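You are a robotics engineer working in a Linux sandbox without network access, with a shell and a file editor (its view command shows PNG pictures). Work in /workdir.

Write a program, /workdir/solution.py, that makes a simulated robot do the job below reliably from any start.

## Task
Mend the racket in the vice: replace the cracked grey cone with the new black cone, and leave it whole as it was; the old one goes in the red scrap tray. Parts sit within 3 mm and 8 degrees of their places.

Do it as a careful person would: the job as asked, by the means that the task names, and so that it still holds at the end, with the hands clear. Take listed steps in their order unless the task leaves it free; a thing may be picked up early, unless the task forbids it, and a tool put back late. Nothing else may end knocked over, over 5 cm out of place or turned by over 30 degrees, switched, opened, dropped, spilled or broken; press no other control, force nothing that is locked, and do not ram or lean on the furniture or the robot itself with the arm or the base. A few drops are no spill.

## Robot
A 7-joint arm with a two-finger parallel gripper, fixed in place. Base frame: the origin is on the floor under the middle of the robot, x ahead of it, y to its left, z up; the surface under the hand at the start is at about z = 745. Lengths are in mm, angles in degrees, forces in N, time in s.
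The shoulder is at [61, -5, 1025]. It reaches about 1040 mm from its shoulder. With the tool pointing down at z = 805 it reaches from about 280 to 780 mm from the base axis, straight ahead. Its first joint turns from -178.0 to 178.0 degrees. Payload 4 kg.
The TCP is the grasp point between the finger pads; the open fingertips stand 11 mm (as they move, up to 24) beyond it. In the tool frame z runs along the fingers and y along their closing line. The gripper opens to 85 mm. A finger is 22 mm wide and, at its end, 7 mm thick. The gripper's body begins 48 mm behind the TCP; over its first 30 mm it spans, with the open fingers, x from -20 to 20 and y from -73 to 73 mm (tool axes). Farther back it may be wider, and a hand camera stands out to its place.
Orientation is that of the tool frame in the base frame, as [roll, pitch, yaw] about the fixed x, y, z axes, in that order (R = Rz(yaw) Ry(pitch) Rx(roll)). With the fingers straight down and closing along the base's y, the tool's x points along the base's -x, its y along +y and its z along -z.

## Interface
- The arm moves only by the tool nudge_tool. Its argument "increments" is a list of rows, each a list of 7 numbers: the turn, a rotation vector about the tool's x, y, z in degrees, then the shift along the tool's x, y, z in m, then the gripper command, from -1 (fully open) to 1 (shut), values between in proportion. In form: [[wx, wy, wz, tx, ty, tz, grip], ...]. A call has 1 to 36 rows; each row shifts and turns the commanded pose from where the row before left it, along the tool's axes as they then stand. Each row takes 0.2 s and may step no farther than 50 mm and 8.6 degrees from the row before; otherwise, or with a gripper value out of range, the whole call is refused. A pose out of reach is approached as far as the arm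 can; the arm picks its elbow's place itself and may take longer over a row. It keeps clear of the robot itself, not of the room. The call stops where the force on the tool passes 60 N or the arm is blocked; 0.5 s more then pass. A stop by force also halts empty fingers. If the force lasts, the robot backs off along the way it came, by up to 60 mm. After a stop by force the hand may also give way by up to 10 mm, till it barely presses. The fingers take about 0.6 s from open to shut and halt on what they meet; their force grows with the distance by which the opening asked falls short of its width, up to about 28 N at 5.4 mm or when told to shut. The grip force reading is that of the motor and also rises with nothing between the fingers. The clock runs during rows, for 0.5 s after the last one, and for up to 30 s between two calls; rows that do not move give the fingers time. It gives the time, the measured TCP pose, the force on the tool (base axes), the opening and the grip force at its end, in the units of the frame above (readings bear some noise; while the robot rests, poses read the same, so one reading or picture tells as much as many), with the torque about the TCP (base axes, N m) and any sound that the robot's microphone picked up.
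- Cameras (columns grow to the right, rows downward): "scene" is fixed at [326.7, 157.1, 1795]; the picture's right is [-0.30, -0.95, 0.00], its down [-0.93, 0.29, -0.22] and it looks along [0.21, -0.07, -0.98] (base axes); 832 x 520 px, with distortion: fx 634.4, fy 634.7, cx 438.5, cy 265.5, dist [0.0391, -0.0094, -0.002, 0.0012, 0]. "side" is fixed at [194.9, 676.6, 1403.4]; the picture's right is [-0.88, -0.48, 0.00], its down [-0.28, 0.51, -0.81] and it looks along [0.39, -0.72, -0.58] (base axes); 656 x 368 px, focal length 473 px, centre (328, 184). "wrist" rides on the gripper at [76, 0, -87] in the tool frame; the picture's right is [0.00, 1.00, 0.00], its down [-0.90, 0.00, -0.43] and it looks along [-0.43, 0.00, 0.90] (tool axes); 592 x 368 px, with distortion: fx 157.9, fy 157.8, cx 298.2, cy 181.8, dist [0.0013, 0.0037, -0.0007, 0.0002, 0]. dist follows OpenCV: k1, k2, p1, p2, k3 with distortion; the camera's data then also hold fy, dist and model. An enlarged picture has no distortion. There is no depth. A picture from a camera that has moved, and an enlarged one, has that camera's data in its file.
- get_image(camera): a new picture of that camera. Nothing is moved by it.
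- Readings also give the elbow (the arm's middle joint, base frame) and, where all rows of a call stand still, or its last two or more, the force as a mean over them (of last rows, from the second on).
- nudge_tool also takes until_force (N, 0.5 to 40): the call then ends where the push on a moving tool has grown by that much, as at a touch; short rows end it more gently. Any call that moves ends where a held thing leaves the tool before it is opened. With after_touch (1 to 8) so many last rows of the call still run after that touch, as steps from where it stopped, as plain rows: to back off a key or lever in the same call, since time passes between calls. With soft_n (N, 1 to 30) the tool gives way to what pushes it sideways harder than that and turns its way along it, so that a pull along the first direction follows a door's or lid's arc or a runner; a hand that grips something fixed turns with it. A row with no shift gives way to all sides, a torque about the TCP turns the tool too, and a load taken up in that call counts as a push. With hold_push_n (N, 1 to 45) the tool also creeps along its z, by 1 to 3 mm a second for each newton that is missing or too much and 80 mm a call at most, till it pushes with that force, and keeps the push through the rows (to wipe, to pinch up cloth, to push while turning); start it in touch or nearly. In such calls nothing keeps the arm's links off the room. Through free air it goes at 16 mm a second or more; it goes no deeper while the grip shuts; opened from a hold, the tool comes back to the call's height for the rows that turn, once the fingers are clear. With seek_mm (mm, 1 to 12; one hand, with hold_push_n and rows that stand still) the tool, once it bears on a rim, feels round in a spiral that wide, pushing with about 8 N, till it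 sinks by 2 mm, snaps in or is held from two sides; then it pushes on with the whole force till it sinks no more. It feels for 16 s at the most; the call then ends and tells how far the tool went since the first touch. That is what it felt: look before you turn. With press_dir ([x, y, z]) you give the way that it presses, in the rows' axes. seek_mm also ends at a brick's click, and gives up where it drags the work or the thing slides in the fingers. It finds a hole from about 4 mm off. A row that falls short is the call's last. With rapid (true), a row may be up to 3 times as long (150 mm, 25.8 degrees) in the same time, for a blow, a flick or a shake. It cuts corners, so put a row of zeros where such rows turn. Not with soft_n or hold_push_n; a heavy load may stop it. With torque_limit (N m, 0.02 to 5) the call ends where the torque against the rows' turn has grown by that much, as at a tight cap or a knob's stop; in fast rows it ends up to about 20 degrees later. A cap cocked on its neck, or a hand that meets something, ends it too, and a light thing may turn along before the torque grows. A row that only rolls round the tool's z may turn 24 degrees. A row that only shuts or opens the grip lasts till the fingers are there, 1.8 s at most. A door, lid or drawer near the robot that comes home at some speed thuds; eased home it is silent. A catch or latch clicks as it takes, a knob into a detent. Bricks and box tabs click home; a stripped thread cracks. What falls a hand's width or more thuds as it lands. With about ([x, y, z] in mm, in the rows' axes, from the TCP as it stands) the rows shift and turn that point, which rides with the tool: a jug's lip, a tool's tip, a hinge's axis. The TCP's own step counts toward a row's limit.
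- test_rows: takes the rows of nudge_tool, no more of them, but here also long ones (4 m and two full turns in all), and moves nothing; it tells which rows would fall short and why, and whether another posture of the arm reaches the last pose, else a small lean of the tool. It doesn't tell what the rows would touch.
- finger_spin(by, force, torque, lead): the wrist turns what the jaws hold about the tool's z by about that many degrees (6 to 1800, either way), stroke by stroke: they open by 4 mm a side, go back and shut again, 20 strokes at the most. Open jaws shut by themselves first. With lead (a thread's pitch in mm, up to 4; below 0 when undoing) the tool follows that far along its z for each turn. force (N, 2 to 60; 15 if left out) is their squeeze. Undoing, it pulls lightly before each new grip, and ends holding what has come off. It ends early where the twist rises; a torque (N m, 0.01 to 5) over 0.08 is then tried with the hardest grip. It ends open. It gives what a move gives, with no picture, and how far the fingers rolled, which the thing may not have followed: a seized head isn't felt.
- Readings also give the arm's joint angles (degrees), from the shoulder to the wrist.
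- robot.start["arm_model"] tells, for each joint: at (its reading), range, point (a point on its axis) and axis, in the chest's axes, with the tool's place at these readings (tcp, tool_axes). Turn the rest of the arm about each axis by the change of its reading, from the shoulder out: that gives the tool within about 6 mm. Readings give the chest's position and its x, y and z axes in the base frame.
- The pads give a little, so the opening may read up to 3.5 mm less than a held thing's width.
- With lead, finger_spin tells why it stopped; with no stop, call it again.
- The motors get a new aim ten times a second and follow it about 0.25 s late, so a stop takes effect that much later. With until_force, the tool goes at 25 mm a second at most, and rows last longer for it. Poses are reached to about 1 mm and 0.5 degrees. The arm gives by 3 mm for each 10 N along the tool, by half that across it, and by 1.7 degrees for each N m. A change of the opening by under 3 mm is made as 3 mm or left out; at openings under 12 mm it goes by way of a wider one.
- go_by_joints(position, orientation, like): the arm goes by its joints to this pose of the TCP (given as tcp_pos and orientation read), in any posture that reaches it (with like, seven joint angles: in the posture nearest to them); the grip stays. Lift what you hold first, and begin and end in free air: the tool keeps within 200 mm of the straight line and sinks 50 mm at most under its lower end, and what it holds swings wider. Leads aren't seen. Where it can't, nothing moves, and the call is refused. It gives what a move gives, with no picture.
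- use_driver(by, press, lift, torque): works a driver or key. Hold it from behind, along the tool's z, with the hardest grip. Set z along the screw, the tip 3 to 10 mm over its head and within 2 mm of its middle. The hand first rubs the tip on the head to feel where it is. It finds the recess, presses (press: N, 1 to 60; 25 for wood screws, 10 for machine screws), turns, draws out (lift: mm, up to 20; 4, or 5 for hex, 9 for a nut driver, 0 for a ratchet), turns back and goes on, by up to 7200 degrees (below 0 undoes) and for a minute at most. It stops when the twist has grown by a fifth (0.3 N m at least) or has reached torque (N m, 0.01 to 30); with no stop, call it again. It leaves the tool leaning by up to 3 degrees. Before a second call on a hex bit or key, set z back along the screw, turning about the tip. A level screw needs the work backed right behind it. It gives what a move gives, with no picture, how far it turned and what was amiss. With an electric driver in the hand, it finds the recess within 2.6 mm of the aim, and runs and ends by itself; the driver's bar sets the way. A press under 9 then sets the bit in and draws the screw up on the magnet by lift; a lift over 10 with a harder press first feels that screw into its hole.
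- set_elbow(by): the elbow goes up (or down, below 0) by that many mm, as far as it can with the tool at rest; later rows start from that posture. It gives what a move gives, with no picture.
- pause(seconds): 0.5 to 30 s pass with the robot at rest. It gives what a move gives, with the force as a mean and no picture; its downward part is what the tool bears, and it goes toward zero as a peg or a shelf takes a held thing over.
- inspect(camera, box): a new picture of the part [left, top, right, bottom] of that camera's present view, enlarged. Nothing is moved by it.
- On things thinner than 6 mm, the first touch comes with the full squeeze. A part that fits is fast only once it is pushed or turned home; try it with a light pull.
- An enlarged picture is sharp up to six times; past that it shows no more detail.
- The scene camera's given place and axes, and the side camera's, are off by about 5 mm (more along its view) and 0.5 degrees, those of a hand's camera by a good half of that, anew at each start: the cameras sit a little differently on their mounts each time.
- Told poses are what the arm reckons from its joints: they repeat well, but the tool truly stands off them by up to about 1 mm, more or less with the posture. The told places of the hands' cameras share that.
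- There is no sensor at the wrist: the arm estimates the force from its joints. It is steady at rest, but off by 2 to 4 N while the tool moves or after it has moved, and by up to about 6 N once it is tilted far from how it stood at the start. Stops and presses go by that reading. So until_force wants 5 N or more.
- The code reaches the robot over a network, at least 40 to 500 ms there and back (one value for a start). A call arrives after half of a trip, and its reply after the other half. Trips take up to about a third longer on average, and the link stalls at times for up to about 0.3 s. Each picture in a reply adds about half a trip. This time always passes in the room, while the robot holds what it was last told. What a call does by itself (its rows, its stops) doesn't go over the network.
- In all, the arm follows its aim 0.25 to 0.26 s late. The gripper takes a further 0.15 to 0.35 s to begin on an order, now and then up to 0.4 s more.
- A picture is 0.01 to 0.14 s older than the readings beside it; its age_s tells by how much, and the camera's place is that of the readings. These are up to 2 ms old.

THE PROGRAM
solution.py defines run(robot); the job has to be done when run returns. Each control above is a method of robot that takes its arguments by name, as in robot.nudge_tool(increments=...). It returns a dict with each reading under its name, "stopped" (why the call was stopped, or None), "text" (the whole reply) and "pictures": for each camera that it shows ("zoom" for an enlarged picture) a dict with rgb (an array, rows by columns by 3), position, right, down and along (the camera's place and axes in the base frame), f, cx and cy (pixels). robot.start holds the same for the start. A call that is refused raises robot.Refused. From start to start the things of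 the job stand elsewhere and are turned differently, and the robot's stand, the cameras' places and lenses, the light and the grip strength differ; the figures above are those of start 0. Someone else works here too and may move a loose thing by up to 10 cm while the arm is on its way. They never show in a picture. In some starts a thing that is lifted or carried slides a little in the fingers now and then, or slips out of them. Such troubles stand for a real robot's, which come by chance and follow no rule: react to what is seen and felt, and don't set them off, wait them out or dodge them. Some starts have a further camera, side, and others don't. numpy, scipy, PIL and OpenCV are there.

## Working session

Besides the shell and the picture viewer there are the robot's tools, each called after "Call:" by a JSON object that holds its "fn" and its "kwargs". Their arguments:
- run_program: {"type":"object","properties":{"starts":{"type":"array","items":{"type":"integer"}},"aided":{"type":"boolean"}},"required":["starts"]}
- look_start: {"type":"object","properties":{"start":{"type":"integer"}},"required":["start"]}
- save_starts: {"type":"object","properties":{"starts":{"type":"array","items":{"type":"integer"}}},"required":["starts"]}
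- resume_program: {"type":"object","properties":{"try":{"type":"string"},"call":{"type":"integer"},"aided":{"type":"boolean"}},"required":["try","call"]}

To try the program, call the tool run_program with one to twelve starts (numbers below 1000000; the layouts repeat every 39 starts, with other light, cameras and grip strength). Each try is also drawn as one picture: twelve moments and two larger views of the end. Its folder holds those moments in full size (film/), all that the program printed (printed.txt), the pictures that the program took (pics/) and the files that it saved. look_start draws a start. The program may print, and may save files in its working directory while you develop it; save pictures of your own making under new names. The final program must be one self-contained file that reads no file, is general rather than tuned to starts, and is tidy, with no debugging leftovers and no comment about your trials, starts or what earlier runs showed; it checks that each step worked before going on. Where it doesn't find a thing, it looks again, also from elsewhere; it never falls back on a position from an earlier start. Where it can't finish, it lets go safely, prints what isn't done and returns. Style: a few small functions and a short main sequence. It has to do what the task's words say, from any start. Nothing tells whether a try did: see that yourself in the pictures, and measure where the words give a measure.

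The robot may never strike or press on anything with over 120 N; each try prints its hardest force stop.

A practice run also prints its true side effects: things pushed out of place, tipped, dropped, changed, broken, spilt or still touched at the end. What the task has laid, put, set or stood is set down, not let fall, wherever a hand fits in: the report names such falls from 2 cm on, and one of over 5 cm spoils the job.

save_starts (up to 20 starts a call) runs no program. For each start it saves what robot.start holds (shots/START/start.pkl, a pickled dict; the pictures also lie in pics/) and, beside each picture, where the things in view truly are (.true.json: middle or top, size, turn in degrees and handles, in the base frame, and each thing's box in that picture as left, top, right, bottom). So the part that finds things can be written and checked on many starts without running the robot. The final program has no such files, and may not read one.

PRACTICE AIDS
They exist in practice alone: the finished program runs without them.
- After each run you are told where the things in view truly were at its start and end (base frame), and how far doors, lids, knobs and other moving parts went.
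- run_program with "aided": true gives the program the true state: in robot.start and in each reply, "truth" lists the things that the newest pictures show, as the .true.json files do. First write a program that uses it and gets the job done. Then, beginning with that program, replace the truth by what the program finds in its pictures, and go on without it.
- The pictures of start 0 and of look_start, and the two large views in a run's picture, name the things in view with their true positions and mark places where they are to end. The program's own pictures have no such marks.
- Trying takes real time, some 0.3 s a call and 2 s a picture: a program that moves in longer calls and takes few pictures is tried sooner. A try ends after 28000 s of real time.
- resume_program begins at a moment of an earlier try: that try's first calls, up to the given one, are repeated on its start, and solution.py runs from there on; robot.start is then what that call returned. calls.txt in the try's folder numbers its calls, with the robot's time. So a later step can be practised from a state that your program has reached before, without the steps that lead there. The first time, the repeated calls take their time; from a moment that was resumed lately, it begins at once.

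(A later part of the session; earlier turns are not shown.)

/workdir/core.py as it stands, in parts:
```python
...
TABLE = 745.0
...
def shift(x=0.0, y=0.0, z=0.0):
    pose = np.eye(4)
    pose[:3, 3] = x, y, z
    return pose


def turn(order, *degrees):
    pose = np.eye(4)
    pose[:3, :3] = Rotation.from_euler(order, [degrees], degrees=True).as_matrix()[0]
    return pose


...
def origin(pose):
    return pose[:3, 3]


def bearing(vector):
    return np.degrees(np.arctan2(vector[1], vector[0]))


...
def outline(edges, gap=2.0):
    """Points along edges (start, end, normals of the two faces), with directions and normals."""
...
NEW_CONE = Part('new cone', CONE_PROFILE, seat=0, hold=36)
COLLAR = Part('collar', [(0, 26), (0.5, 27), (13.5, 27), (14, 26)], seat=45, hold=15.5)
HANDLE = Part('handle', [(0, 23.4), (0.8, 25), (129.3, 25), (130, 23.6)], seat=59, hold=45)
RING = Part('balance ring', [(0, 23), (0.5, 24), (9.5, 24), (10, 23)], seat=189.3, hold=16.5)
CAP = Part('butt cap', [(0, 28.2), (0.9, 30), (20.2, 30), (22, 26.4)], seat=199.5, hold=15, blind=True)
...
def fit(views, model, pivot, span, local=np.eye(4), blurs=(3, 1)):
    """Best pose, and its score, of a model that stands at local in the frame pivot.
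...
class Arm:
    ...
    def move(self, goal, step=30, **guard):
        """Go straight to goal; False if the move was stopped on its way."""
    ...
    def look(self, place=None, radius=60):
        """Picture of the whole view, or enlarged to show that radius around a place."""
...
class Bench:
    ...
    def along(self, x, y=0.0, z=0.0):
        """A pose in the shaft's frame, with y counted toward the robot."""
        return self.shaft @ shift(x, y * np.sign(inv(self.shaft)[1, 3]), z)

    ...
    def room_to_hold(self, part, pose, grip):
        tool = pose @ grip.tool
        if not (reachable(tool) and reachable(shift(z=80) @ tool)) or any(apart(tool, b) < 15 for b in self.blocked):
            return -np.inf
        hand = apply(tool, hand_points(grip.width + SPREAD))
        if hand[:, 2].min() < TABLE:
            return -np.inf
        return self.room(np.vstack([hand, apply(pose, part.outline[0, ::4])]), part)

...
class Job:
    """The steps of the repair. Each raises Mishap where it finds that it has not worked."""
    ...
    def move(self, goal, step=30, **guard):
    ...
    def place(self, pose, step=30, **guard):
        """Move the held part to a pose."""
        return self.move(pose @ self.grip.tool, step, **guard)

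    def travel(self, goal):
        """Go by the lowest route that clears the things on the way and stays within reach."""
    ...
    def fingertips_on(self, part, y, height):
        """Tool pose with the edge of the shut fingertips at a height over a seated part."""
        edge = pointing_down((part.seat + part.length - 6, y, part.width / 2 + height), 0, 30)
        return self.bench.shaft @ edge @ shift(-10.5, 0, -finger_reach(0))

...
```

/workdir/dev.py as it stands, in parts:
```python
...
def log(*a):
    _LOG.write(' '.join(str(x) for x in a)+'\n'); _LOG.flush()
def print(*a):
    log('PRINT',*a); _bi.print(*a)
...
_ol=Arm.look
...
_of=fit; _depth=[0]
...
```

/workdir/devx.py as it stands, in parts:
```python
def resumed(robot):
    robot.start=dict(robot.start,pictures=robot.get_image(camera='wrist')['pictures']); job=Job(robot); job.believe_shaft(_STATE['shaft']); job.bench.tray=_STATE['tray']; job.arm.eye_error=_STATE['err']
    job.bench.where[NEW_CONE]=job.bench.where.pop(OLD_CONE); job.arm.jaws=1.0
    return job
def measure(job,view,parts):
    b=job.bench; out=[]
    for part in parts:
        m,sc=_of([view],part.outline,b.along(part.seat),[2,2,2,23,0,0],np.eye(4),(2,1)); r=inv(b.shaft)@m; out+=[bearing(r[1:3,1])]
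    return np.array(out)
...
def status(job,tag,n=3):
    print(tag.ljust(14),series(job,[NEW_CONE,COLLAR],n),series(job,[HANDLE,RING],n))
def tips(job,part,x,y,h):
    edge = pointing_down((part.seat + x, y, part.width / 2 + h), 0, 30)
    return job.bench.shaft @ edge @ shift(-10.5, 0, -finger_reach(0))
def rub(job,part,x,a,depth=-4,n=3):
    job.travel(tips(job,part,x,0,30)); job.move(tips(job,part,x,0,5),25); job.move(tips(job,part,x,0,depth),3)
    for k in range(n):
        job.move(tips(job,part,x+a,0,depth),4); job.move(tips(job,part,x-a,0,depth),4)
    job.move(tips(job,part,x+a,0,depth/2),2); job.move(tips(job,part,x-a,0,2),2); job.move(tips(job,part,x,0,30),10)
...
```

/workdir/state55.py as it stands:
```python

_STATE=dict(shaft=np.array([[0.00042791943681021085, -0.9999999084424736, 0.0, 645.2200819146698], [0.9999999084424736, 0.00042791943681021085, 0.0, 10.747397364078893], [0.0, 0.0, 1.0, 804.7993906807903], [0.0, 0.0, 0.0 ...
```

```bash
cd /workdir; grep "mv rub" runs/021_start55/log.txt | sed 's/j6,7.*//' | cut -c33-140
```

```text
  t=359 c=[645.3 166.5 848.3 -90.1  29.9  -0.1] e=[ 0.  -0.5  0.2] F=[-0.7, 1.5, 0.4] op=0.0 
  t=361 c=[647.  167.1 843.3 -89.9  29.9   0.3] e=[1.7 0.1 4.2] F=[-2.7, 1.5, 6.4] op=0.0 
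  t=362 c=[647.2 172.5 843.3 -90.2  29.5   0.2] e=[ 1.9 -4.5  4.2] F=[-2.2, -6.0, 6.7] op=0.0 
  t=364 c=[645.7 161.5 843.2 -89.6  30.5   0.1] e=[0.4 4.5 4.1] F=[-0.4, 7.3, 5.5] op=0.0 
  t=365 c=[647.1 173.7 843.3 -90.   29.7   0.1] e=[ 1.8 -3.3  4.2] F=[-1.1, -5.3, 6.5] op=0.0 
  t=367 c=[645.7 162.4 843.3 -89.6  30.5   0.1] e=[0.4 5.4 4.2] F=[-0.4, 6.1, 5.3] op=0.0 
  t=369 c=[647.1 172.5 843.  -90.1  29.6   0.1] e=[ 1.8 -4.5  3.9] F=[-1.4, -7.4, 8.8] op=0.0 
  t=371 c=[645.6 162.6 843.2 -89.6  30.5   0.1] e=[0.3 5.6 4.1] F=[1.4, 7.5, 6.8] op=0.0 
  t=373 c=[646.3 176.4 843.3 -90.   29.8  -0. ] e=[ 1.  -0.6  2.2] F=[0.1, -2.6, 5.2] op=0.0 
  t=376 c=[645.2 157.9 843.9 -90.   30.   -0.2] e=[-0.1  0.9 -1.2] F=[-1.2, 2.4, 1.4] op=0.0 
  t=377 c=[645.8 167.4 872.8 -90.   29.9  -0.1] e=[ 0.5  0.4 -0.3] F=[-1.5, -0.6, 1.1] op=0.0 
  t=384 c=[645.9  60.3 848.9 -89.9  30.   -0.1] e=[ 0.7  0.3 -0.2] F=[-1.4, 1.2, 1.5] op=0.0 
  t=386 c=[647.5  60.  844.  -89.8  30.    0.3] e=[2.3 0.  3.9] F=[0.5, -0.9, 9.9] op=0.0 
  t=386 c=[647.2  61.8 844.  -90.   29.7   0.3] e=[ 2.  -3.2  3.9] F=[-0.9, -3.9, 8.6] op=0.0 
  t=388 c=[646.3  58.2 844.2 -89.7  30.4   0.1] e=[1.1 3.2 4.1] F=[-0.6, 5.0, 8.4] op=0.0 
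  t=389 c=[646.6  61.7 844.1 -90.   29.8   0.1] e=[ 1.4 -3.3  4. ] F=[-1.3, -3.7, 8.6] op=0.0 
  t=390 c=[646.6  58.4 844.2 -89.7  30.4   0. ] e=[1.4 3.4 4.1] F=[-1.5, 4.5, 8.7] op=0.0 
  t=391 c=[647.2  61.9 844.2 -90.   29.8   0.1] e=[ 2.  -3.1  4.1] F=[-1.5, -3.7, 8.0] op=0.0 
  t=392 c=[646.5  59.1 844.3 -89.7  30.4   0.1] e=[1.3 4.1 4.2] F=[0.5, 4.6, 6.8] op=0.0 
  t=394 c=[646.   63.6 844.3 -90.   29.9  -0. ] e=[ 0.8 -1.4  2.2] F=[-1.3, -2.2, 4.5] op=0.0 
  t=396 c=[645.5  55.  846.2 -90.   30.   -0.1] e=[0.3 0.  0.1] F=[-0.8, 1.5, -0.8] op=0.0 
  t=397 c=[645.9  60.1 874.  -90.   29.9  -0.1] e=[ 0.7  0.1 -0.1] F=[-1.7, -0.6, -0.2] op=0.0 
  t=401 c=[646.5 201.9 848.8 -90.   30.1  -0.1] e=[1.2 0.1 1.2] F=[-1.6, 0.1, 1.3] op=0.0 
  t=402 c=[647.1 201.6 842.7 -89.8  30.1   0.2] e=[ 1.8 -0.2  4.1] F=[-2.1, -1.4, 7.9] op=0.0 
  t=403 c=[647.  202.1 842.8 -89.9  29.9   0.4] e=[ 1.7 -3.2  4.2] F=[-1.9, -4.9, 8.4] op=0.0 
  t=404 c=[646.8 201.4 842.8 -89.5  30.4   0.6] e=[1.5 3.1 4.2] F=[-1.1, 1.2, 7.1] op=0.0 
  t=405 c=[647.2 202.3 842.5 -89.9  29.9   0.5] e=[ 1.9 -3.   3.9] F=[-2.1, -5.9, 8.8] op=0.0 
  t=406 c=[646.9 201.5 842.7 -89.5  30.5   0.6] e=[1.6 3.2 4.1] F=[-0.6, 0.6, 7.1] op=0.0 
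  t=407 c=[647.1 202.2 842.5 -89.9  29.9   0.5] e=[ 1.8 -3.1  3.9] F=[-1.6, -5.9, 8.5] op=0.0 
  t=408 c=[647.1 201.7 842.6 -89.5  30.5   0.6] e=[1.8 3.4 4. ] F=[-0.2, 0.9, 7.5] op=0.0 
  t=409 c=[647.2 202.6 842.7 -89.9  29.9   0.4] e=[ 1.9 -2.7  2.1] F=[-0.4, -5.5, 5.4] op=0.0 
  t=411 c=[645.9 198.  843.9 -90.   30.1   0.1] e=[ 0.6 -0.3 -0.7] F=[-0.6, -0.1, 2.0] op=0.0 
  t=412 c=[646.4 201.8 872.  -89.9  30.    0.2] e=[ 1.1  0.  -0.6] F=[-1.2, -0.1, -1.0] op=0.0 
  t=419 c=[645.6  40.7 848.6 -89.9  30.1   0.2] e=[ 0.4 -0.3  0.5] F=[-2.4, 0.7, 3.4] op=0.0 
  t=420 c=[645.5  40.4 843.2 -89.9  30.1   0.2] e=[ 0.3 -0.6  4.1] F=[-3.5, -0.3, 9.8] op=0.0 
  t=422 c=[646.2  43.3 843.1 -90.   29.8   0.3] e=[ 1.  -3.7  4. ] F=[-2.8, -4.6, 10.2] op=0.0 
  t=423 c=[645.9  38.5 843.2 -89.6  30.4   0.4] e=[0.7 3.5 4.1] F=[-1.7, 4.0, 7.9] op=0.0 
  t=424 c=[647.   42.8 843.3 -90.   29.8   0.4] e=[ 1.8 -4.2  4.2] F=[-1.6, -5.5, 9.0] op=0.0 
  t=425 c=[646.4  37.5 843.1 -89.7  30.4   0.3] e=[1.2 2.5 4. ] F=[-1.1, 3.2, 9.3] op=0.0 
  t=426 c=[647.   42.7 843.3 -89.9  29.8   0.4] e=[ 1.8 -4.3  4.2] F=[-1.0, -4.8, 9.9] op=0.0 
  t=428 c=[646.3  38.  843.  -89.7  30.5   0.4] e=[1.1 3.  3.9] F=[0.2, 3.6, 9.6] op=0.0 
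  t=430 c=[645.7  44.8 843.1 -89.9  29.9   0.3] e=[ 0.5 -2.2  2. ] F=[-0.1, -4.1, 7.0] op=0.0 
  t=432 c=[645.3  33.6 845.8 -89.9  30.1   0.1] e=[ 0.1 -1.4  0.7] F=[-1.3, 2.5, 1.6] op=0.0 
  t=433 c=[646.   40.7 873.8 -89.9  30.    0.2] e=[ 0.8 -0.3  0.7] F=[-1.4, 0.1, -0.9] op=0.0 
```

```bash
cd /workdir; python3 - <<'E'
s=open('devx.py').read()
s=s[:s.index('def rub(')]+'''
def mean_roll(job,part,n=3):
    b=job.bench; job.travel(job.fingertips_on(part,0,30))
    at=origin(b.along(part.seat+max(part.length/2,part.length-20)))
    a=np.array([measure(job,_ol(job.arm,at,40),[part])[0] for _ in range(n)])
    return a.mean(),np.ptp(a)/2
def dither(job,part,arc,amps,depth=-3):
    x=part.length-5.5-(25 if part is HANDLE else 0)
    job.move(tips(job,part,x,-arc,5),25); job.move(tips(job,part,x,-arc,depth),4)
    s=np.sign(arc)
    for a in amps:
        job.move(tips(job,part,x,s*a,depth),4); s=-s
    job.move(tips(job,part,x,0,depth),4)
    job.move(tips(job,part,x,0,4),1.5); job.move(tips(job,part,x,0,30),25)
def run(robot):
    job=resumed(robot)
    for part in (RING,COLLAR,HANDLE):
        r,a=mean_roll(job,part)
        for k in range(5):
            target=0 if k%2==0 else (12 if k==1 else -12)
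            dither(job,part,np.radians(r-target)*part.width/2,[7,6,5,4,3,2])
            r2,a=mean_roll(job,part); print(part.name,'%.1f -> %.1f (%.1f) target %d'%(r,r2,a,target)); r=r2
        status(job,'all',2)
'''
open('devx.py','w').write(s)
E
cat core.py dev.py state55.py devx.py > solution.py
```

```text
(no output)
```

Call:
{"fn": "resume_program", "kwargs": {"try": "015_start55", "call": 226}}

```text
start 55: the program ran to its end; ended at 563 s after 244 calls; force stops 0; side effects: none; picture: runs/022_start55/film.png
truly, at the start (base frame, mm): new black cone middle [460.0, -85.0, 758.0], turned 58.0 degrees; blue collar middle [646.0, 62.0, 804.0], turned -90.0 degrees; orange racket handle middle [646.0, 135.0, 804.0], turned 90.0 degrees; balance ring middle [646.0, 205.0, 804.0], turned -90.0 degrees; white butt cap middle [646.0, 221.0, 805.0], turned -90.0 degrees; cracked grey cone middle [646.0, 33.0, 804.0], turned -90.0 degrees; red scrap tray top [523.0, 161.0, 749.0], turned -76.0 degrees; red scrap tray middle [523.0, 161.0, 759.0], turned -76.0 degrees; handle leaflet middle [805.0, 149.0, 878.0], turned -86.0 degrees
truly, at the end (base frame, mm): new black cone middle [646.0, 33.0, 804.0], turned -180.0 degrees; blue collar middle [646.0, 63.0, 804.0], turned 0.0 degrees; orange racket handle middle [646.0, 135.0, 805.0], turned 0.0 degrees; balance ring middle [646.0, 205.0, 804.0], turned -180.0 degrees; white butt cap middle [646.0, 221.0, 805.0], turned -1.0 degrees; cracked grey cone middle [524.0, 159.0, 761.0], turned 180.0 degrees; red scrap tray top [523.0, 161.0, 749.0], turned -76.0 degrees; handle leaflet middle [805.0, 149.0, 878.0], turned -86.0 degrees; red scrap tray middle [523.0, 161.0, 759.0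], turned -76.0 degrees
balance ring -8.9 -> -11.2 (0.4) target 0
balance ring -11.2 -> 12.0 (0.1) target 12
balance ring 12.0 -> -11.9 (0.1) target 0
balance ring -11.9 -> -14.9 (0.1) target -12
balance ring -14.9 -> -8.7 (3.2) target 0
all            cone   3.5(0.0) collar -14.6(0.0) handle -15.6(0.0) ring  -8.3(0.6)
collar -14.7 -> -5.4 (3.4) target 0
collar -5.4 -> 13.7 (0.1) target 12
collar 13.7 -> -7.6 (1.7) target 0
collar -7.6 -> -13.4 (0.0) target -12
collar -13.4 -> -6.9 (1.0) target 0
all            cone   5.2(0.1) collar  -6.8(1.1) handle -13.9(0.0) ring -14.2(0.1)
handle -13.9 -> 3.3 (0.1) target 0
handle 3.3 -> 13.7 (0.1) target 12
handle 13.7 -> 2.5 (0.9) target 0
handle 2.5 -> -7.4 (1.9) target -12
handle -7.4 -> 0.4 (3.0) target 0
all            cone   5.0(0.1) collar -11.3(0.0) handle   2.9(0.6) ring   9.4(1.7)
```

```bash
cd /workdir; cat > devx.py <<'E'

def measure(job,view,parts):
    b=job.bench; out=[]
    for part in parts:
        m,sc=_of([view],part.outline,b.along(part.seat),[2,2,2,23,0,0],np.eye(4),(2,1)); r=inv(b.shaft)@m; out+=[bearing(r[1:3,1])]
    return np.array(out)
def series(job,parts,n):
    b=job.bench; job.travel(job.fingertips_on(parts[-1],0,30))
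    at=origin(b.along(np.mean([p.seat+max(p.length/2,p.length-20) for p in parts])))
    vs=[_ol(job.arm,at,40) for _ in range(n)]
    a=np.array([measure(job,v,parts) for v in vs])
    return ' '.join('%s %.1f(%.1f)'%(p.name.split()[-1],m,s) for p,m,s in zip(parts,a.mean(0),np.ptp(a,axis=0)/2))
_up=(0,0,1)
SHAFT_OUTLINE=outline([((-40,s*4,0),(-14,s*4,0),_up,_up) for s in (-1,1)]+[((-11,s*6,0),(-1,s*6,0),_up,_up) for s in (-1,1)],1.0)
AHEAD={COLLAR:NEW_CONE,HANDLE:COLLAR,RING:HANDLE}
_oph=Job.push_home
def push_home(self,line):
    part=self.held; b=self.bench
    if part is CAP: return _oph(self,line)
    line=line@shift(z=-1.5); _oph(self,line)
    self.place(line@shift(part.seat-1),3); offs=[]
    for k in range(5):
        view=self.arm.look(origin(b.along(part.seat-5)),30)
        held,s1=fit([view],part.outline,b.along(part.seat),[3,2.5,2,4,0,0],blurs=(2,1))
        if part is NEW_CONE: ahead,s2=fit([view],SHAFT_OUTLINE,b.shaft,[0,2.5,0,0,0,0],blurs=(2,1))
        else: p=AHEAD[part]; ahead,s2=fit([view],p.outline,b.along(p.seat),[3,2.5,2,23,0,0],blurs=(2,1))
        off=(inv(b.shaft)@held)[1,3]-(inv(b.shaft)@ahead)[1,3]; offs.append('%.2f'%off)
        if abs(off)<0.2 or k==4: break
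        self.move(shift(*-off*b.shaft[:3,1])@self.arm.aim)
    print('  offs',' '.join(offs),end=' ')
Job.push_home=push_home
def print(*a,**k):
    log('PRINT',*a); _bi.print(*a,**k)
_omt=Job.mount
def mount(self,part):
    _omt(self,part)
    if part is not CAP: print('->',series(self,[part],3))
Job.mount=mount
def line_up(self):
    self.arm.robot.pause(seconds=30)
    print('end',series(self,[NEW_CONE,COLLAR],1),series(self,[HANDLE,RING],1))
Job.line_up=line_up
E
python3 - <<'E'
s=open('core.py').read()
s=s.replace("        if hand[:, 2].min() < TABLE:\n","        if hand[:, 2].min() < TABLE - 8:\n")
open('core.py','w').write(s)
E
cat core.py dev.py devx.py > solution.py
```

```text
(no output)
```

Call:
{"fn": "run_program", "kwargs": {"starts": [22,28,34,35], "aided": true}}

```text
start 22: the program ran to its end; ended at 367 s after 228 calls; force stops 0; side effects: none; picture: runs/023_start22/film.png
truly, at the start (base frame, mm): new black cone middle [452.0, -51.0, 758.0], turned 79.0 degrees; blue collar middle [596.0, 112.0, 804.0], turned -90.0 degrees; orange racket handle middle [596.0, 185.0, 804.0], turned 90.0 degrees; balance ring middle [596.0, 255.0, 804.0], turned -90.0 degrees; white butt cap middle [596.0, 271.0, 805.0], turned -90.0 degrees; cracked grey cone middle [596.0, 83.0, 804.0], turned -90.0 degrees; red scrap tray top [472.0, 91.0, 749.0], turned -151.0 degrees; red scrap tray middle [472.0, 91.0, 759.0], turned -151.0 degrees
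truly, at the end (base frame, mm): new black cone middle [596.0, 83.0, 804.0], turned -180.0 degrees; blue collar middle [596.0, 112.0, 804.0], turned -180.0 degrees; orange racket handle middle [596.0, 184.0, 804.0], turned -180.0 degrees; balance ring middle [596.0, 254.0, 804.0], turned 0.0 degrees; white butt cap middle [596.0, 271.0, 805.0], turned -179.0 degrees; cracked grey cone middle [473.0, 90.0, 761.0], turned 126.0 degrees; red scrap tray top [472.0, 91.0, 749.0], turned -151.0 degrees; handle leaflet middle [801.0, 267.0, 878.0], turned -95.0 degrees; red scrap tray middle [472.0, 91.0, 759.0], turned -151.0 degrees
  offs 0.65 0.29 0.26 0.27 0.26 -> cone 6.2(0.6)
  offs -0.42 -0.39 -0.37 -0.35 -0.07 -> collar 1.6(0.2)
  offs -0.21 -0.20 -> handle 6.5(1.6)
  offs -0.43 -0.45 -0.53 -0.45 -0.30 -> ring -1.6(0.8)
end cone 3.9(0.0) collar 0.8(0.0) handle 8.2(0.0) ring -11.1(0.0)
The racket is mended and the cracked cone is in the tray.

start 28: the program ran to its end; ended at 401 s after 239 calls; force stops 0; side effects: none; picture: runs/023_start28/film.png
truly, at the start (base frame, mm): new black cone middle [398.0, -100.0, 758.0], turned 78.0 degrees; blue collar middle [596.0, 12.0, 804.0], turned -90.0 degrees; orange racket handle middle [596.0, 85.0, 804.0], turned 90.0 degrees; balance ring middle [596.0, 155.0, 804.0], turned -90.0 degrees; white butt cap middle [596.0, 171.0, 805.0], turned -90.0 degrees; cracked grey cone middle [596.0, -17.0, 804.0], turned -90.0 degrees; red scrap tray top [487.0, 44.0, 749.0], turned -162.0 degrees; red scrap tray middle [487.0, 44.0, 759.0], turned -162.0 degrees; handle leaflet middle [794.0, -41.0, 878.0], turned -94.0 degrees
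truly, at the end (base frame, mm): new black cone middle [596.0, -17.0, 804.0], turned -179.0 degrees; blue collar middle [596.0, 12.0, 804.0], turned -180.0 degrees; orange racket handle middle [596.0, 84.0, 804.0], turned 0.0 degrees; balance ring middle [596.0, 154.0, 804.0], turned 0.0 degrees; white butt cap middle [596.0, 171.0, 805.0], turned 0.0 degrees; cracked grey cone middle [488.0, 40.0, 761.0], turned 108.0 degrees; red scrap tray top [487.0, 44.0, 749.0], turned -162.0 degrees; red scrap tray middle [487.0, 44.0, 759.0], turned -162.0 degrees; handle leaflet middle [794.0, -41.0, 878.0], turned -94.0 degrees
  offs 0.15 -> cone 5.8(0.7)
  offs -0.36 -0.38 -0.30 -0.30 -0.28 -> collar 13.2(0.2)
  offs -0.34 -0.30 -0.36 -0.26 -0.33 -> handle -0.5(0.0)
  offs -0.68 -0.66 -0.58 -0.47 -0.12 -> ring -5.1(0.4)
end cone 4.9(0.0) collar 12.2(0.0) handle -1.9(0.0) ring -4.0(0.0)
The racket is mended and the cracked cone is in the tray.

start 34: the program ran to its end; ended at 374 s after 243 calls; force stops 0; side effects: none; picture: runs/023_start34/film.png
truly, at the start (base frame, mm): new black cone middle [487.0, -110.0, 758.0], turned 102.0 degrees; blue collar middle [596.0, 62.0, 804.0], turned -90.0 degrees; orange racket handle middle [596.0, 135.0, 804.0], turned 90.0 degrees; balance ring middle [596.0, 205.0, 804.0], turned -90.0 degrees; white butt cap middle [596.0, 221.0, 805.0], turned -90.0 degrees; cracked grey cone middle [596.0, 33.0, 804.0], turned -90.0 degrees; red scrap tray top [442.0, 49.0, 749.0], turned -143.0 degrees; red scrap tray middle [442.0, 49.0, 759.0], turned -143.0 degrees; handle leaflet middle [802.0, 38.0, 878.0], turned -94.0 degrees
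truly, at the end (base frame, mm): new black cone middle [596.0, 33.0, 804.0], turned -180.0 degrees; blue collar middle [596.0, 62.0, 805.0], turned -180.0 degrees; orange racket handle middle [596.0, 134.0, 804.0], turned 1.0 degrees; balance ring middle [596.0, 204.0, 804.0], turned 0.0 degrees; white butt cap middle [596.0, 221.0, 805.0], turned -2.0 degrees; cracked grey cone middle [445.0, 47.0, 761.0], turned 126.0 degrees; red scrap tray top [442.0, 49.0, 749.0], turned -143.0 degrees; red scrap tray middle [442.0, 49.0, 759.0], turned -143.0 degrees; handle leaflet middle [802.0, 38.0, 878.0], turned -94.0 degrees
  offs -1.20 -0.57 1.11 0.94 0.35 -> cone 4.8(0.1)
  offs -0.26 -0.22 -0.27 -0.24 -0.23 -> collar 4.0(2.6)
  offs -0.50 -0.44 -0.44 -0.40 -0.42 -> handle -0.8(0.1)
  offs -0.69 -0.70 -0.69 0.03 -> ring -6.1(2.9)
end cone 8.7(0.0) collar 8.9(0.0) handle -0.4(0.0) ring -10.2(0.0)
The racket is mended and the cracked cone is in the tray.

start 35: the program ran to its end; ended at 408 s after 230 calls; force stops 0; side effects: none; picture: runs/023_start35/film.png
truly, at the start (base frame, mm): new black cone middle [407.0, 80.0, 758.0], turned 73.0 degrees; blue collar middle [596.0, 162.0, 804.0], turned -90.0 degrees; orange racket handle middle [596.0, 235.0, 804.0], turned 90.0 degrees; balance ring middle [596.0, 305.0, 804.0], turned -90.0 degrees; white butt cap middle [596.0, 321.0, 805.0], turned -90.0 degrees; cracked grey cone middle [596.0, 133.0, 804.0], turned -90.0 degrees; red scrap tray top [669.0, 349.0, 749.0], turned 80.0 degrees
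truly, at the end (base frame, mm): new black cone middle [596.0, 133.0, 804.0], turned 0.0 degrees; blue collar middle [596.0, 162.0, 804.0], turned 0.0 degrees; orange racket handle middle [596.0, 234.0, 804.0], turned 0.0 degrees; balance ring middle [596.0, 304.0, 804.0], turned 0.0 degrees; white butt cap middle [596.0, 321.0, 805.0], turned -1.0 degrees; cracked grey cone middle [669.0, 346.0, 761.0], turned -18.0 degrees; red scrap tray top [669.0, 349.0, 749.0], turned 80.0 degrees; red scrap tray middle [669.0, 349.0, 759.0], turned 80.0 degrees; handle leaflet middle [858.0, 285.0, 878.0], turned -89.0 degrees
  offs -0.79 -0.77 -0.52 -0.49 -0.42 -> cone -5.8(0.0)
  offs 0.15 -> collar -9.1(0.4)
  offs -0.58 -0.57 -0.57 -0.57 -0.58 -> handle -0.4(0.0)
  offs -0.22 -0.20 -0.18 -> ring -2.4(0.6)
end cone -6.2(0.0) collar -11.8(0.0) handle -0.9(0.0) ring -8.7(0.0)
The racket is mended and the cracked cone is in the tray.
```

```bash
cd /workdir; python3 - <<'E'
s=open('devx.py').read()
a=s.index('_up=(0,0,1)'); b=s.index('def print(')
s=s[:a]+'''_oph=Job.push_home
def push_home(self,line):
    part=self.held
    if part is CAP: return _oph(self,line)
    line=line@turn('X',-6 if part is NEW_CONE else -12.5)@shift(y=-2.5)
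    _oph(self,line)
Job.push_home=push_home
'''+s[b:]
s=s.replace("print('->',series(self,[part],3))","print(series(self,[part],3),end=' | ')")
open('devx.py','w').write(s)
E
cat core.py dev.py devx.py > solution.py
```

```text
(no output)
```

Call:
{"fn": "run_program", "kwargs": {"starts": [22,28,37,38], "aided": true}}

```text
start 22: the program ran to its end; ended at 352 s after 196 calls; force stops 0; side effects: none; picture: runs/024_start22/film.png
truly, at the start (base frame, mm): new black cone middle [452.0, -51.0, 758.0], turned 79.0 degrees; blue collar middle [596.0, 112.0, 804.0], turned -90.0 degrees; orange racket handle middle [596.0, 185.0, 804.0], turned 90.0 degrees; balance ring middle [596.0, 255.0, 804.0], turned -90.0 degrees; white butt cap middle [596.0, 271.0, 805.0], turned -90.0 degrees; cracked grey cone middle [596.0, 83.0, 804.0], turned -90.0 degrees; red scrap tray top [472.0, 91.0, 749.0], turned -151.0 degrees; red scrap tray middle [472.0, 91.0, 759.0], turned -151.0 degrees
truly, at the end (base frame, mm): new black cone middle [596.0, 83.0, 804.0], turned -180.0 degrees; blue collar middle [596.0, 112.0, 804.0], turned 0.0 degrees; orange racket handle middle [596.0, 184.0, 804.0], turned 0.0 degrees; balance ring middle [596.0, 254.0, 804.0], turned 0.0 degrees; white butt cap middle [596.0, 271.0, 805.0], turned -179.0 degrees; cracked grey cone middle [474.0, 90.0, 761.0], turned 126.0 degrees; red scrap tray top [472.0, 91.0, 749.0], turned -151.0 degrees; handle leaflet middle [801.0, 267.0, 878.0], turned -95.0 degrees; red scrap tray middle [472.0, 91.0, 759.0], turned -151.0 degrees
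cone 12.6(0.1) | collar -7.6(2.3) | handle -10.1(0.1) | ring -7.4(2.7) | end cone 12.9(0.0) collar -11.7(0.0) handle -10.0(0.0) ring -10.2(0.0)
The racket is mended and the cracked cone is in the tray.

start 28: the program ran to its end; ended at 364 s after 193 calls; force stops 0; side effects: none; picture: runs/024_start28/film.png
truly, at the start (base frame, mm): new black cone middle [398.0, -100.0, 758.0], turned 78.0 degrees; blue collar middle [596.0, 12.0, 804.0], turned -90.0 degrees; orange racket handle middle [596.0, 85.0, 804.0], turned 90.0 degrees; balance ring middle [596.0, 155.0, 804.0], turned -90.0 degrees; white butt cap middle [596.0, 171.0, 805.0], turned -90.0 degrees; cracked grey cone middle [596.0, -17.0, 804.0], turned -90.0 degrees; red scrap tray top [487.0, 44.0, 749.0], turned -162.0 degrees; red scrap tray middle [487.0, 44.0, 759.0], turned -162.0 degrees; handle leaflet middle [794.0, -41.0, 878.0], turned -94.0 degrees
truly, at the end (base frame, mm): new black cone middle [596.0, -17.0, 804.0], turned -180.0 degrees; blue collar middle [596.0, 12.0, 804.0], turned 0.0 degrees; orange racket handle middle [596.0, 84.0, 804.0], turned 0.0 degrees; balance ring middle [596.0, 154.0, 804.0], turned 0.0 degrees; white butt cap middle [596.0, 171.0, 805.0], turned 0.0 degrees; cracked grey cone middle [487.0, 44.0, 761.0], turned 108.0 degrees; red scrap tray top [487.0, 44.0, 749.0], turned -162.0 degrees; red scrap tray middle [487.0, 44.0, 759.0], turned -162.0 degrees; handle leaflet middle [794.0, -41.0, 878.0], turned -94.0 degrees
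cone -0.8(0.1) | collar -5.2(0.3) | handle -9.8(1.8) | ring -10.0(0.3) | end cone 4.6(0.0) collar -12.0(0.0) handle -9.8(0.0) ring -9.7(0.0)
The racket is mended and the cracked cone is in the tray.

start 37: the program ran to its end; ended at 321 s after 152 calls; force stops 0; side effects: none; picture: runs/024_start37/film.png
truly, at the start (base frame, mm): new black cone middle [545.0, -95.0, 758.0], turned 62.0 degrees; blue collar middle [696.0, 112.0, 804.0], turned -90.0 degrees; orange racket handle middle [696.0, 185.0, 804.0], turned 90.0 degrees; balance ring middle [696.0, 255.0, 804.0], turned -90.0 degrees; white butt cap middle [696.0, 271.0, 805.0], turned -90.0 degrees; cracked grey cone middle [696.0, 83.0, 804.0], turned -90.0 degrees; red scrap tray top [687.0, 337.0, 749.0], turned -83.0 degrees
truly, at the end (base frame, mm): new black cone middle [545.0, -95.0, 758.0], turned 62.0 degrees; blue collar middle [455.0, 254.0, 758.0], turned -80.0 degrees; orange racket handle middle [527.0, 359.0, 757.0], turned 176.0 degrees; balance ring middle [562.0, 184.0, 757.0], turned 158.0 degrees; white butt cap middle [562.0, 252.0, 760.0], turned -90.0 degrees; cracked grey cone middle [596.0, 464.0, 758.0], turned 90.0 degrees; red scrap tray top [687.0, 337.0, 749.0], turned -83.0 degrees; red scrap tray middle [687.0, 337.0, 759.0], turned -83.0 degrees; handle leaflet middle [874.0, 248.0, 878.0], turned -87.0 degrees
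scrap: the arm could not go where it should
scrap: the arm could not go where it should
scrap: the arm could not go where it should
scrap: the arm could not go where it should
scrap: the arm could not go where it should
Stopped: the arm could not go where it should. Not done: scrap cracked cone, mount new cone, mount collar, mount handle, mount balance ring, mount butt cap, line_up

start 38: the program ran to its end; ended at 369 s after 204 calls; force stops 0; side effects: none; picture: runs/024_start38/film.png
truly, at the start (base frame, mm): new black cone middle [463.0, 54.0, 758.0], turned 95.0 degrees; blue collar middle [646.0, 112.0, 804.0], turned -90.0 degrees; orange racket handle middle [646.0, 185.0, 804.0], turned 90.0 degrees; balance ring middle [646.0, 255.0, 804.0], turned -90.0 degrees; white butt cap middle [646.0, 271.0, 805.0], turned -90.0 degrees; cracked grey cone middle [646.0, 83.0, 804.0], turned -90.0 degrees; red scrap tray top [657.0, 295.0, 749.0], turned -38.0 degrees
truly, at the end (base frame, mm): new black cone middle [646.0, 83.0, 804.0], turned -1.0 degrees; blue collar middle [646.0, 112.0, 804.0], turned 0.0 degrees; orange racket handle middle [646.0, 184.0, 804.0], turned 0.0 degrees; balance ring middle [646.0, 254.0, 804.0], turned 0.0 degrees; white butt cap middle [646.0, 271.0, 805.0], turned -3.0 degrees; cracked grey cone middle [649.0, 312.0, 761.0], turned -90.0 degrees; red scrap tray top [657.0, 295.0, 749.0], turned -38.0 degrees; red scrap tray middle [657.0, 295.0, 759.0], turned -38.0 degrees; handle leaflet middle [902.0, 34.0, 878.0], turned -92.0 degrees
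cone -5.4(0.1) | collar -14.1(0.0) | handle -10.0(0.0) | ring -10.4(0.1) | end cone -6.9(0.0) collar -14.3(0.0) handle -10.7(0.0) ring -10.5(0.0)
The racket is mended and the cracked cone is in the tray.
```

```bash
cd /workdir; awk '/== scrap/{p=1} p' runs/024_start37/log.txt | grep -v "spot room_there" | sed 's/  */ /g' | cut -c1-235 | head -42; grep "rest see_part<confirm" runs/024_start37/log.txt | head -8
```

```text
== scrap cracked cone cpu 7
 jaws 41 -> 42.9 gf=0.1 F=[0.0, -0.9, -0.1]
 mv travel<descend<pick t=156 c=[696.9 89.5 865. -89.9 15.1 -0. ] e=[-0. -0.9 0.4] F=[0.4, 1.6, 3.1] op=42.9 j6,7=[73.1, -79.0] 
 mv descend<pick<draw_off t=159 c=[696.7 90.1 818.9 -89.9 15.1 -0. ] e=[-0.2 -0.3 -0.7] F=[1.3, 0.4, 2.7] op=42.9 j6,7=[67.7, -77.0] 
 jaws 0 -> 24.9 gf=31.7 F=[1.1, 0.6, 2.4]
 mv draw_off<take<scrap t=166 c=[696. 296.8 820.1 -89.8 15.1 0.1] e=[-0.7 0.9 0.5] F=[1.2, -0.6, 2.5] op=24.9 j6,7=[69.3, -97.3] 
 mv draw_off<take<scrap t=168 c=[696.3 316.2 820.2 -89.9 15.1 0.1] e=[-0.4 0.3 0.6] F=[1.6, 0.1, 0.6] op=24.9 j6,7=[70.4, -99.6] 
 look 020_measure_grip
 fit measure_grip<draw_off<take [696.4 286.1 805. ] h=90.1 p=0.2 score=0.29 d=[-0.2 -0. -0.7]
 mv travel<hover<check_tray t=170 c=[683.8 343.9 873.1 -89.9 15. 0.1] e=[-0.4 -0.4 0.5] F=[0.8, -0.9, 0.5] op=24.9 j6,7=[75.9, -104.4] 
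 look 021_see_tray
 rest see_tray<check_tray<scrap [688.2 337.7 745. ] h=97.4 p=0.0 score=0.38
 spot lay<scrap<_persist [664.6 345.6 761.5] h=0.1 p=0.0 room=13.8
 mv travel<descend<lay t=178 c=[682.6 343.6 866. -53.9 14.6 0.6] e=[-12.2 -2.1 45.4] F=[2.2, -0.5, 1.5] op=24.9 j6,7=[102.8, -79.2] ['out of reach, approached as far as the arm can: row 6 (row 6: joint 4 at its end (1 is at the shoulde
 mv travel<descend<lay t=179 c=[680.3 342.5 864.1 -50.1 14.8 1.1] e=[-14.5 -3.2 43.5] F=[0.0, -1.0, 0.7] op=24.9 j6,7=[103.2, -75.5] ['out of reach, approached as far as the arm can: row 1 (row 1: joint 4 at its end (1 is at the should
PRINT scrap: the arm could not go where it should
 spot lay<let_go<_persist [596.6 441.4 757.5] h=90.1 p=0.0 room=25.9
 mv travel<descend<lay t=183 c=[597.2 471. 817.3 -89.9 14.9 -0.1] e=[ 0.7 -0.5 0.7] F=[-0.1, 0.3, 1.1] op=24.9 j6,7=[66.1, -109.8] 
 mv descend<lay<let_go t=186 c=[597.2 471.4 772.7 -89.8 15. 0. ] e=[ 0.7 -0.1 1.1] F=[1.9, 0.9, 5.0] op=24.9 j6,7=[61.4, -107.9] 
 jaws 41 -> 41.1 gf=0.1 F=[0.6, -0.8, 2.3]
 mv release<lay<let_go t=189 c=[596.7 471. 816.2 -89.8 15. 0. ] e=[ 0.2 -0.5 -0.4] F=[1.0, 0.5, -0.2] op=41.1 j6,7=[65.7, -109.8] 
 mv travel<hover<confirm t=191 c=[596.7 472.6 844.5 -89.8 14.9 -0. ] e=[ 0.2 -0.9 -0.6] F=[1.3, 0.5, 1.0] op=41.1 j6,7=[69.0, -111.4] 
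 look 022_see_part
 rest see_part<confirm<locate [597.8 441.8 757.5] h=90.7 p=0.0 score=0.34
 spot best_roll<room<roomiest [597.8 441.8 757.5] h=90.7 p=0.0 room=25.6
 spot best_roll<take<scrap [597.8 441.8 757.5] h=90.7 p=0.0 room=25.6
 jaws 41 -> 41.1 gf=0.0 F=[1.3, 0.7, 1.2]
 mv travel<descend<pick t=194 c=[597.9 471.5 817. -89.3 15.1 0.1] e=[ 0.5 -0.2 0.1] F=[0.9, 1.3, 0.0] op=41.1 j6,7=[65.9, -109.5] 
 mv descend<pick<take t=197 c=[597.2 471.2 772.5 -89.3 15.1 0.1] e=[-0.2 -0.5 0.6] F=[0.7, -1.4, 3.1] op=41.1 j6,7=[61.2, -107.6] 
 jaws 0 -> 25.3 gf=31.9 F=[0.7, -1.2, 3.2]
 mv travel<hover<check_tray t=201 c=[597.5 471. 818.3 -89.3 15. 0.1] e=[ 0.1 -0.6 1.3] F=[0.5, -0.2, 0.5] op=25.3 j6,7=[65.7, -109.6] 
 mv travel<hover<check_tray t=203 c=[687.7 347.2 871.8 -89.7 15.2 -0. ] e=[-0.5 -0.2 -0.8] F=[0.0, -1.3, 0.5] op=25.3 j6,7=[78.7, -101.9] 
 look 023_see_tray
 rest see_tray<check_tray<scrap [688.4 335.3 745. ] h=97.5 p=0.0 score=0.38
 spot lay<scrap<_persist [664.8 343.2 761.5] h=0.1 p=0.0 room=13.1
 mv travel<descend<lay t=210 c=[687.5 345.6 866.1 -58.9 14.7 0.4] e=[-7.2 2.4 46.2] F=[1.2, 0.1, -0.1] op=25.3 j6,7=[101.9, -83.9] ['out of reach, approached as far as the arm can: row 5 (row 5: joint 4 at its end (1 is at the shoulder
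 mv travel<descend<lay t=212 c=[684.8 344.7 865.3 -55.6 14.7 0.7] e=[-9.9 1.5 45.4] F=[0.4, 0.2, 0.7] op=25.3 j6,7=[102.7, -81.0] ['out of reach, approached as far as the arm can: row 1 (row 1: joint 4 at its end (1 is at the shoulder)
PRINT scrap: the arm could not go where it should
 spot lay<let_go<_persist [596.6 441.4 757.5] h=90.1 p=0.0 room=25.6
 mv travel<descend<lay t=215 c=[596.9 470.8 816.3 -90. 15. 0.1] e=[ 0.4 -0.5 0.4] F=[0.6, -0.9, 0.4] op=25.3 j6,7=[66.5, -108.4] 
 mv descend<lay<let_go t=218 c=[596.9 471.5 772.1 -89.8 15.1 0.1] e=[0.4 0.2 1.2] F=[1.0, -0.4, 5.2] op=25.3 j6,7=[62.6, -105.9] 
 jaws 41 -> 41.1 gf=0.2 F=[1.4, 0.3, 2.2]
  rest see_part<confirm<locate      [ 535.9 -115.1  757.5] h=62.8 p=0.0 score=0.39
  rest see_part<confirm<locate      [562.7 241.6 760. ] h=90.6 p=0.0 score=0.45
  rest see_part<confirm<locate      [562.4 189.2 757. ] h=-89.0 p=0.0 score=0.42
  rest see_part<confirm<locate      [526.6 423.9 757.5] h=-89.5 p=0.0 score=0.47
  rest see_part<confirm<locate      [455.8 261.6 758.5] h=-89.7 p=0.0 score=0.47
  rest see_part<confirm<locate      [597.8 441.8 757.5] h=90.7 p=0.0 score=0.34
  rest see_part<confirm<locate      [597.5 442.  757.5] h=90.4 p=0.0 score=0.35
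  rest see_part<confirm<locate      [596.2 441.7 757.5] h=90.5 p=0.0 score=0.34
```

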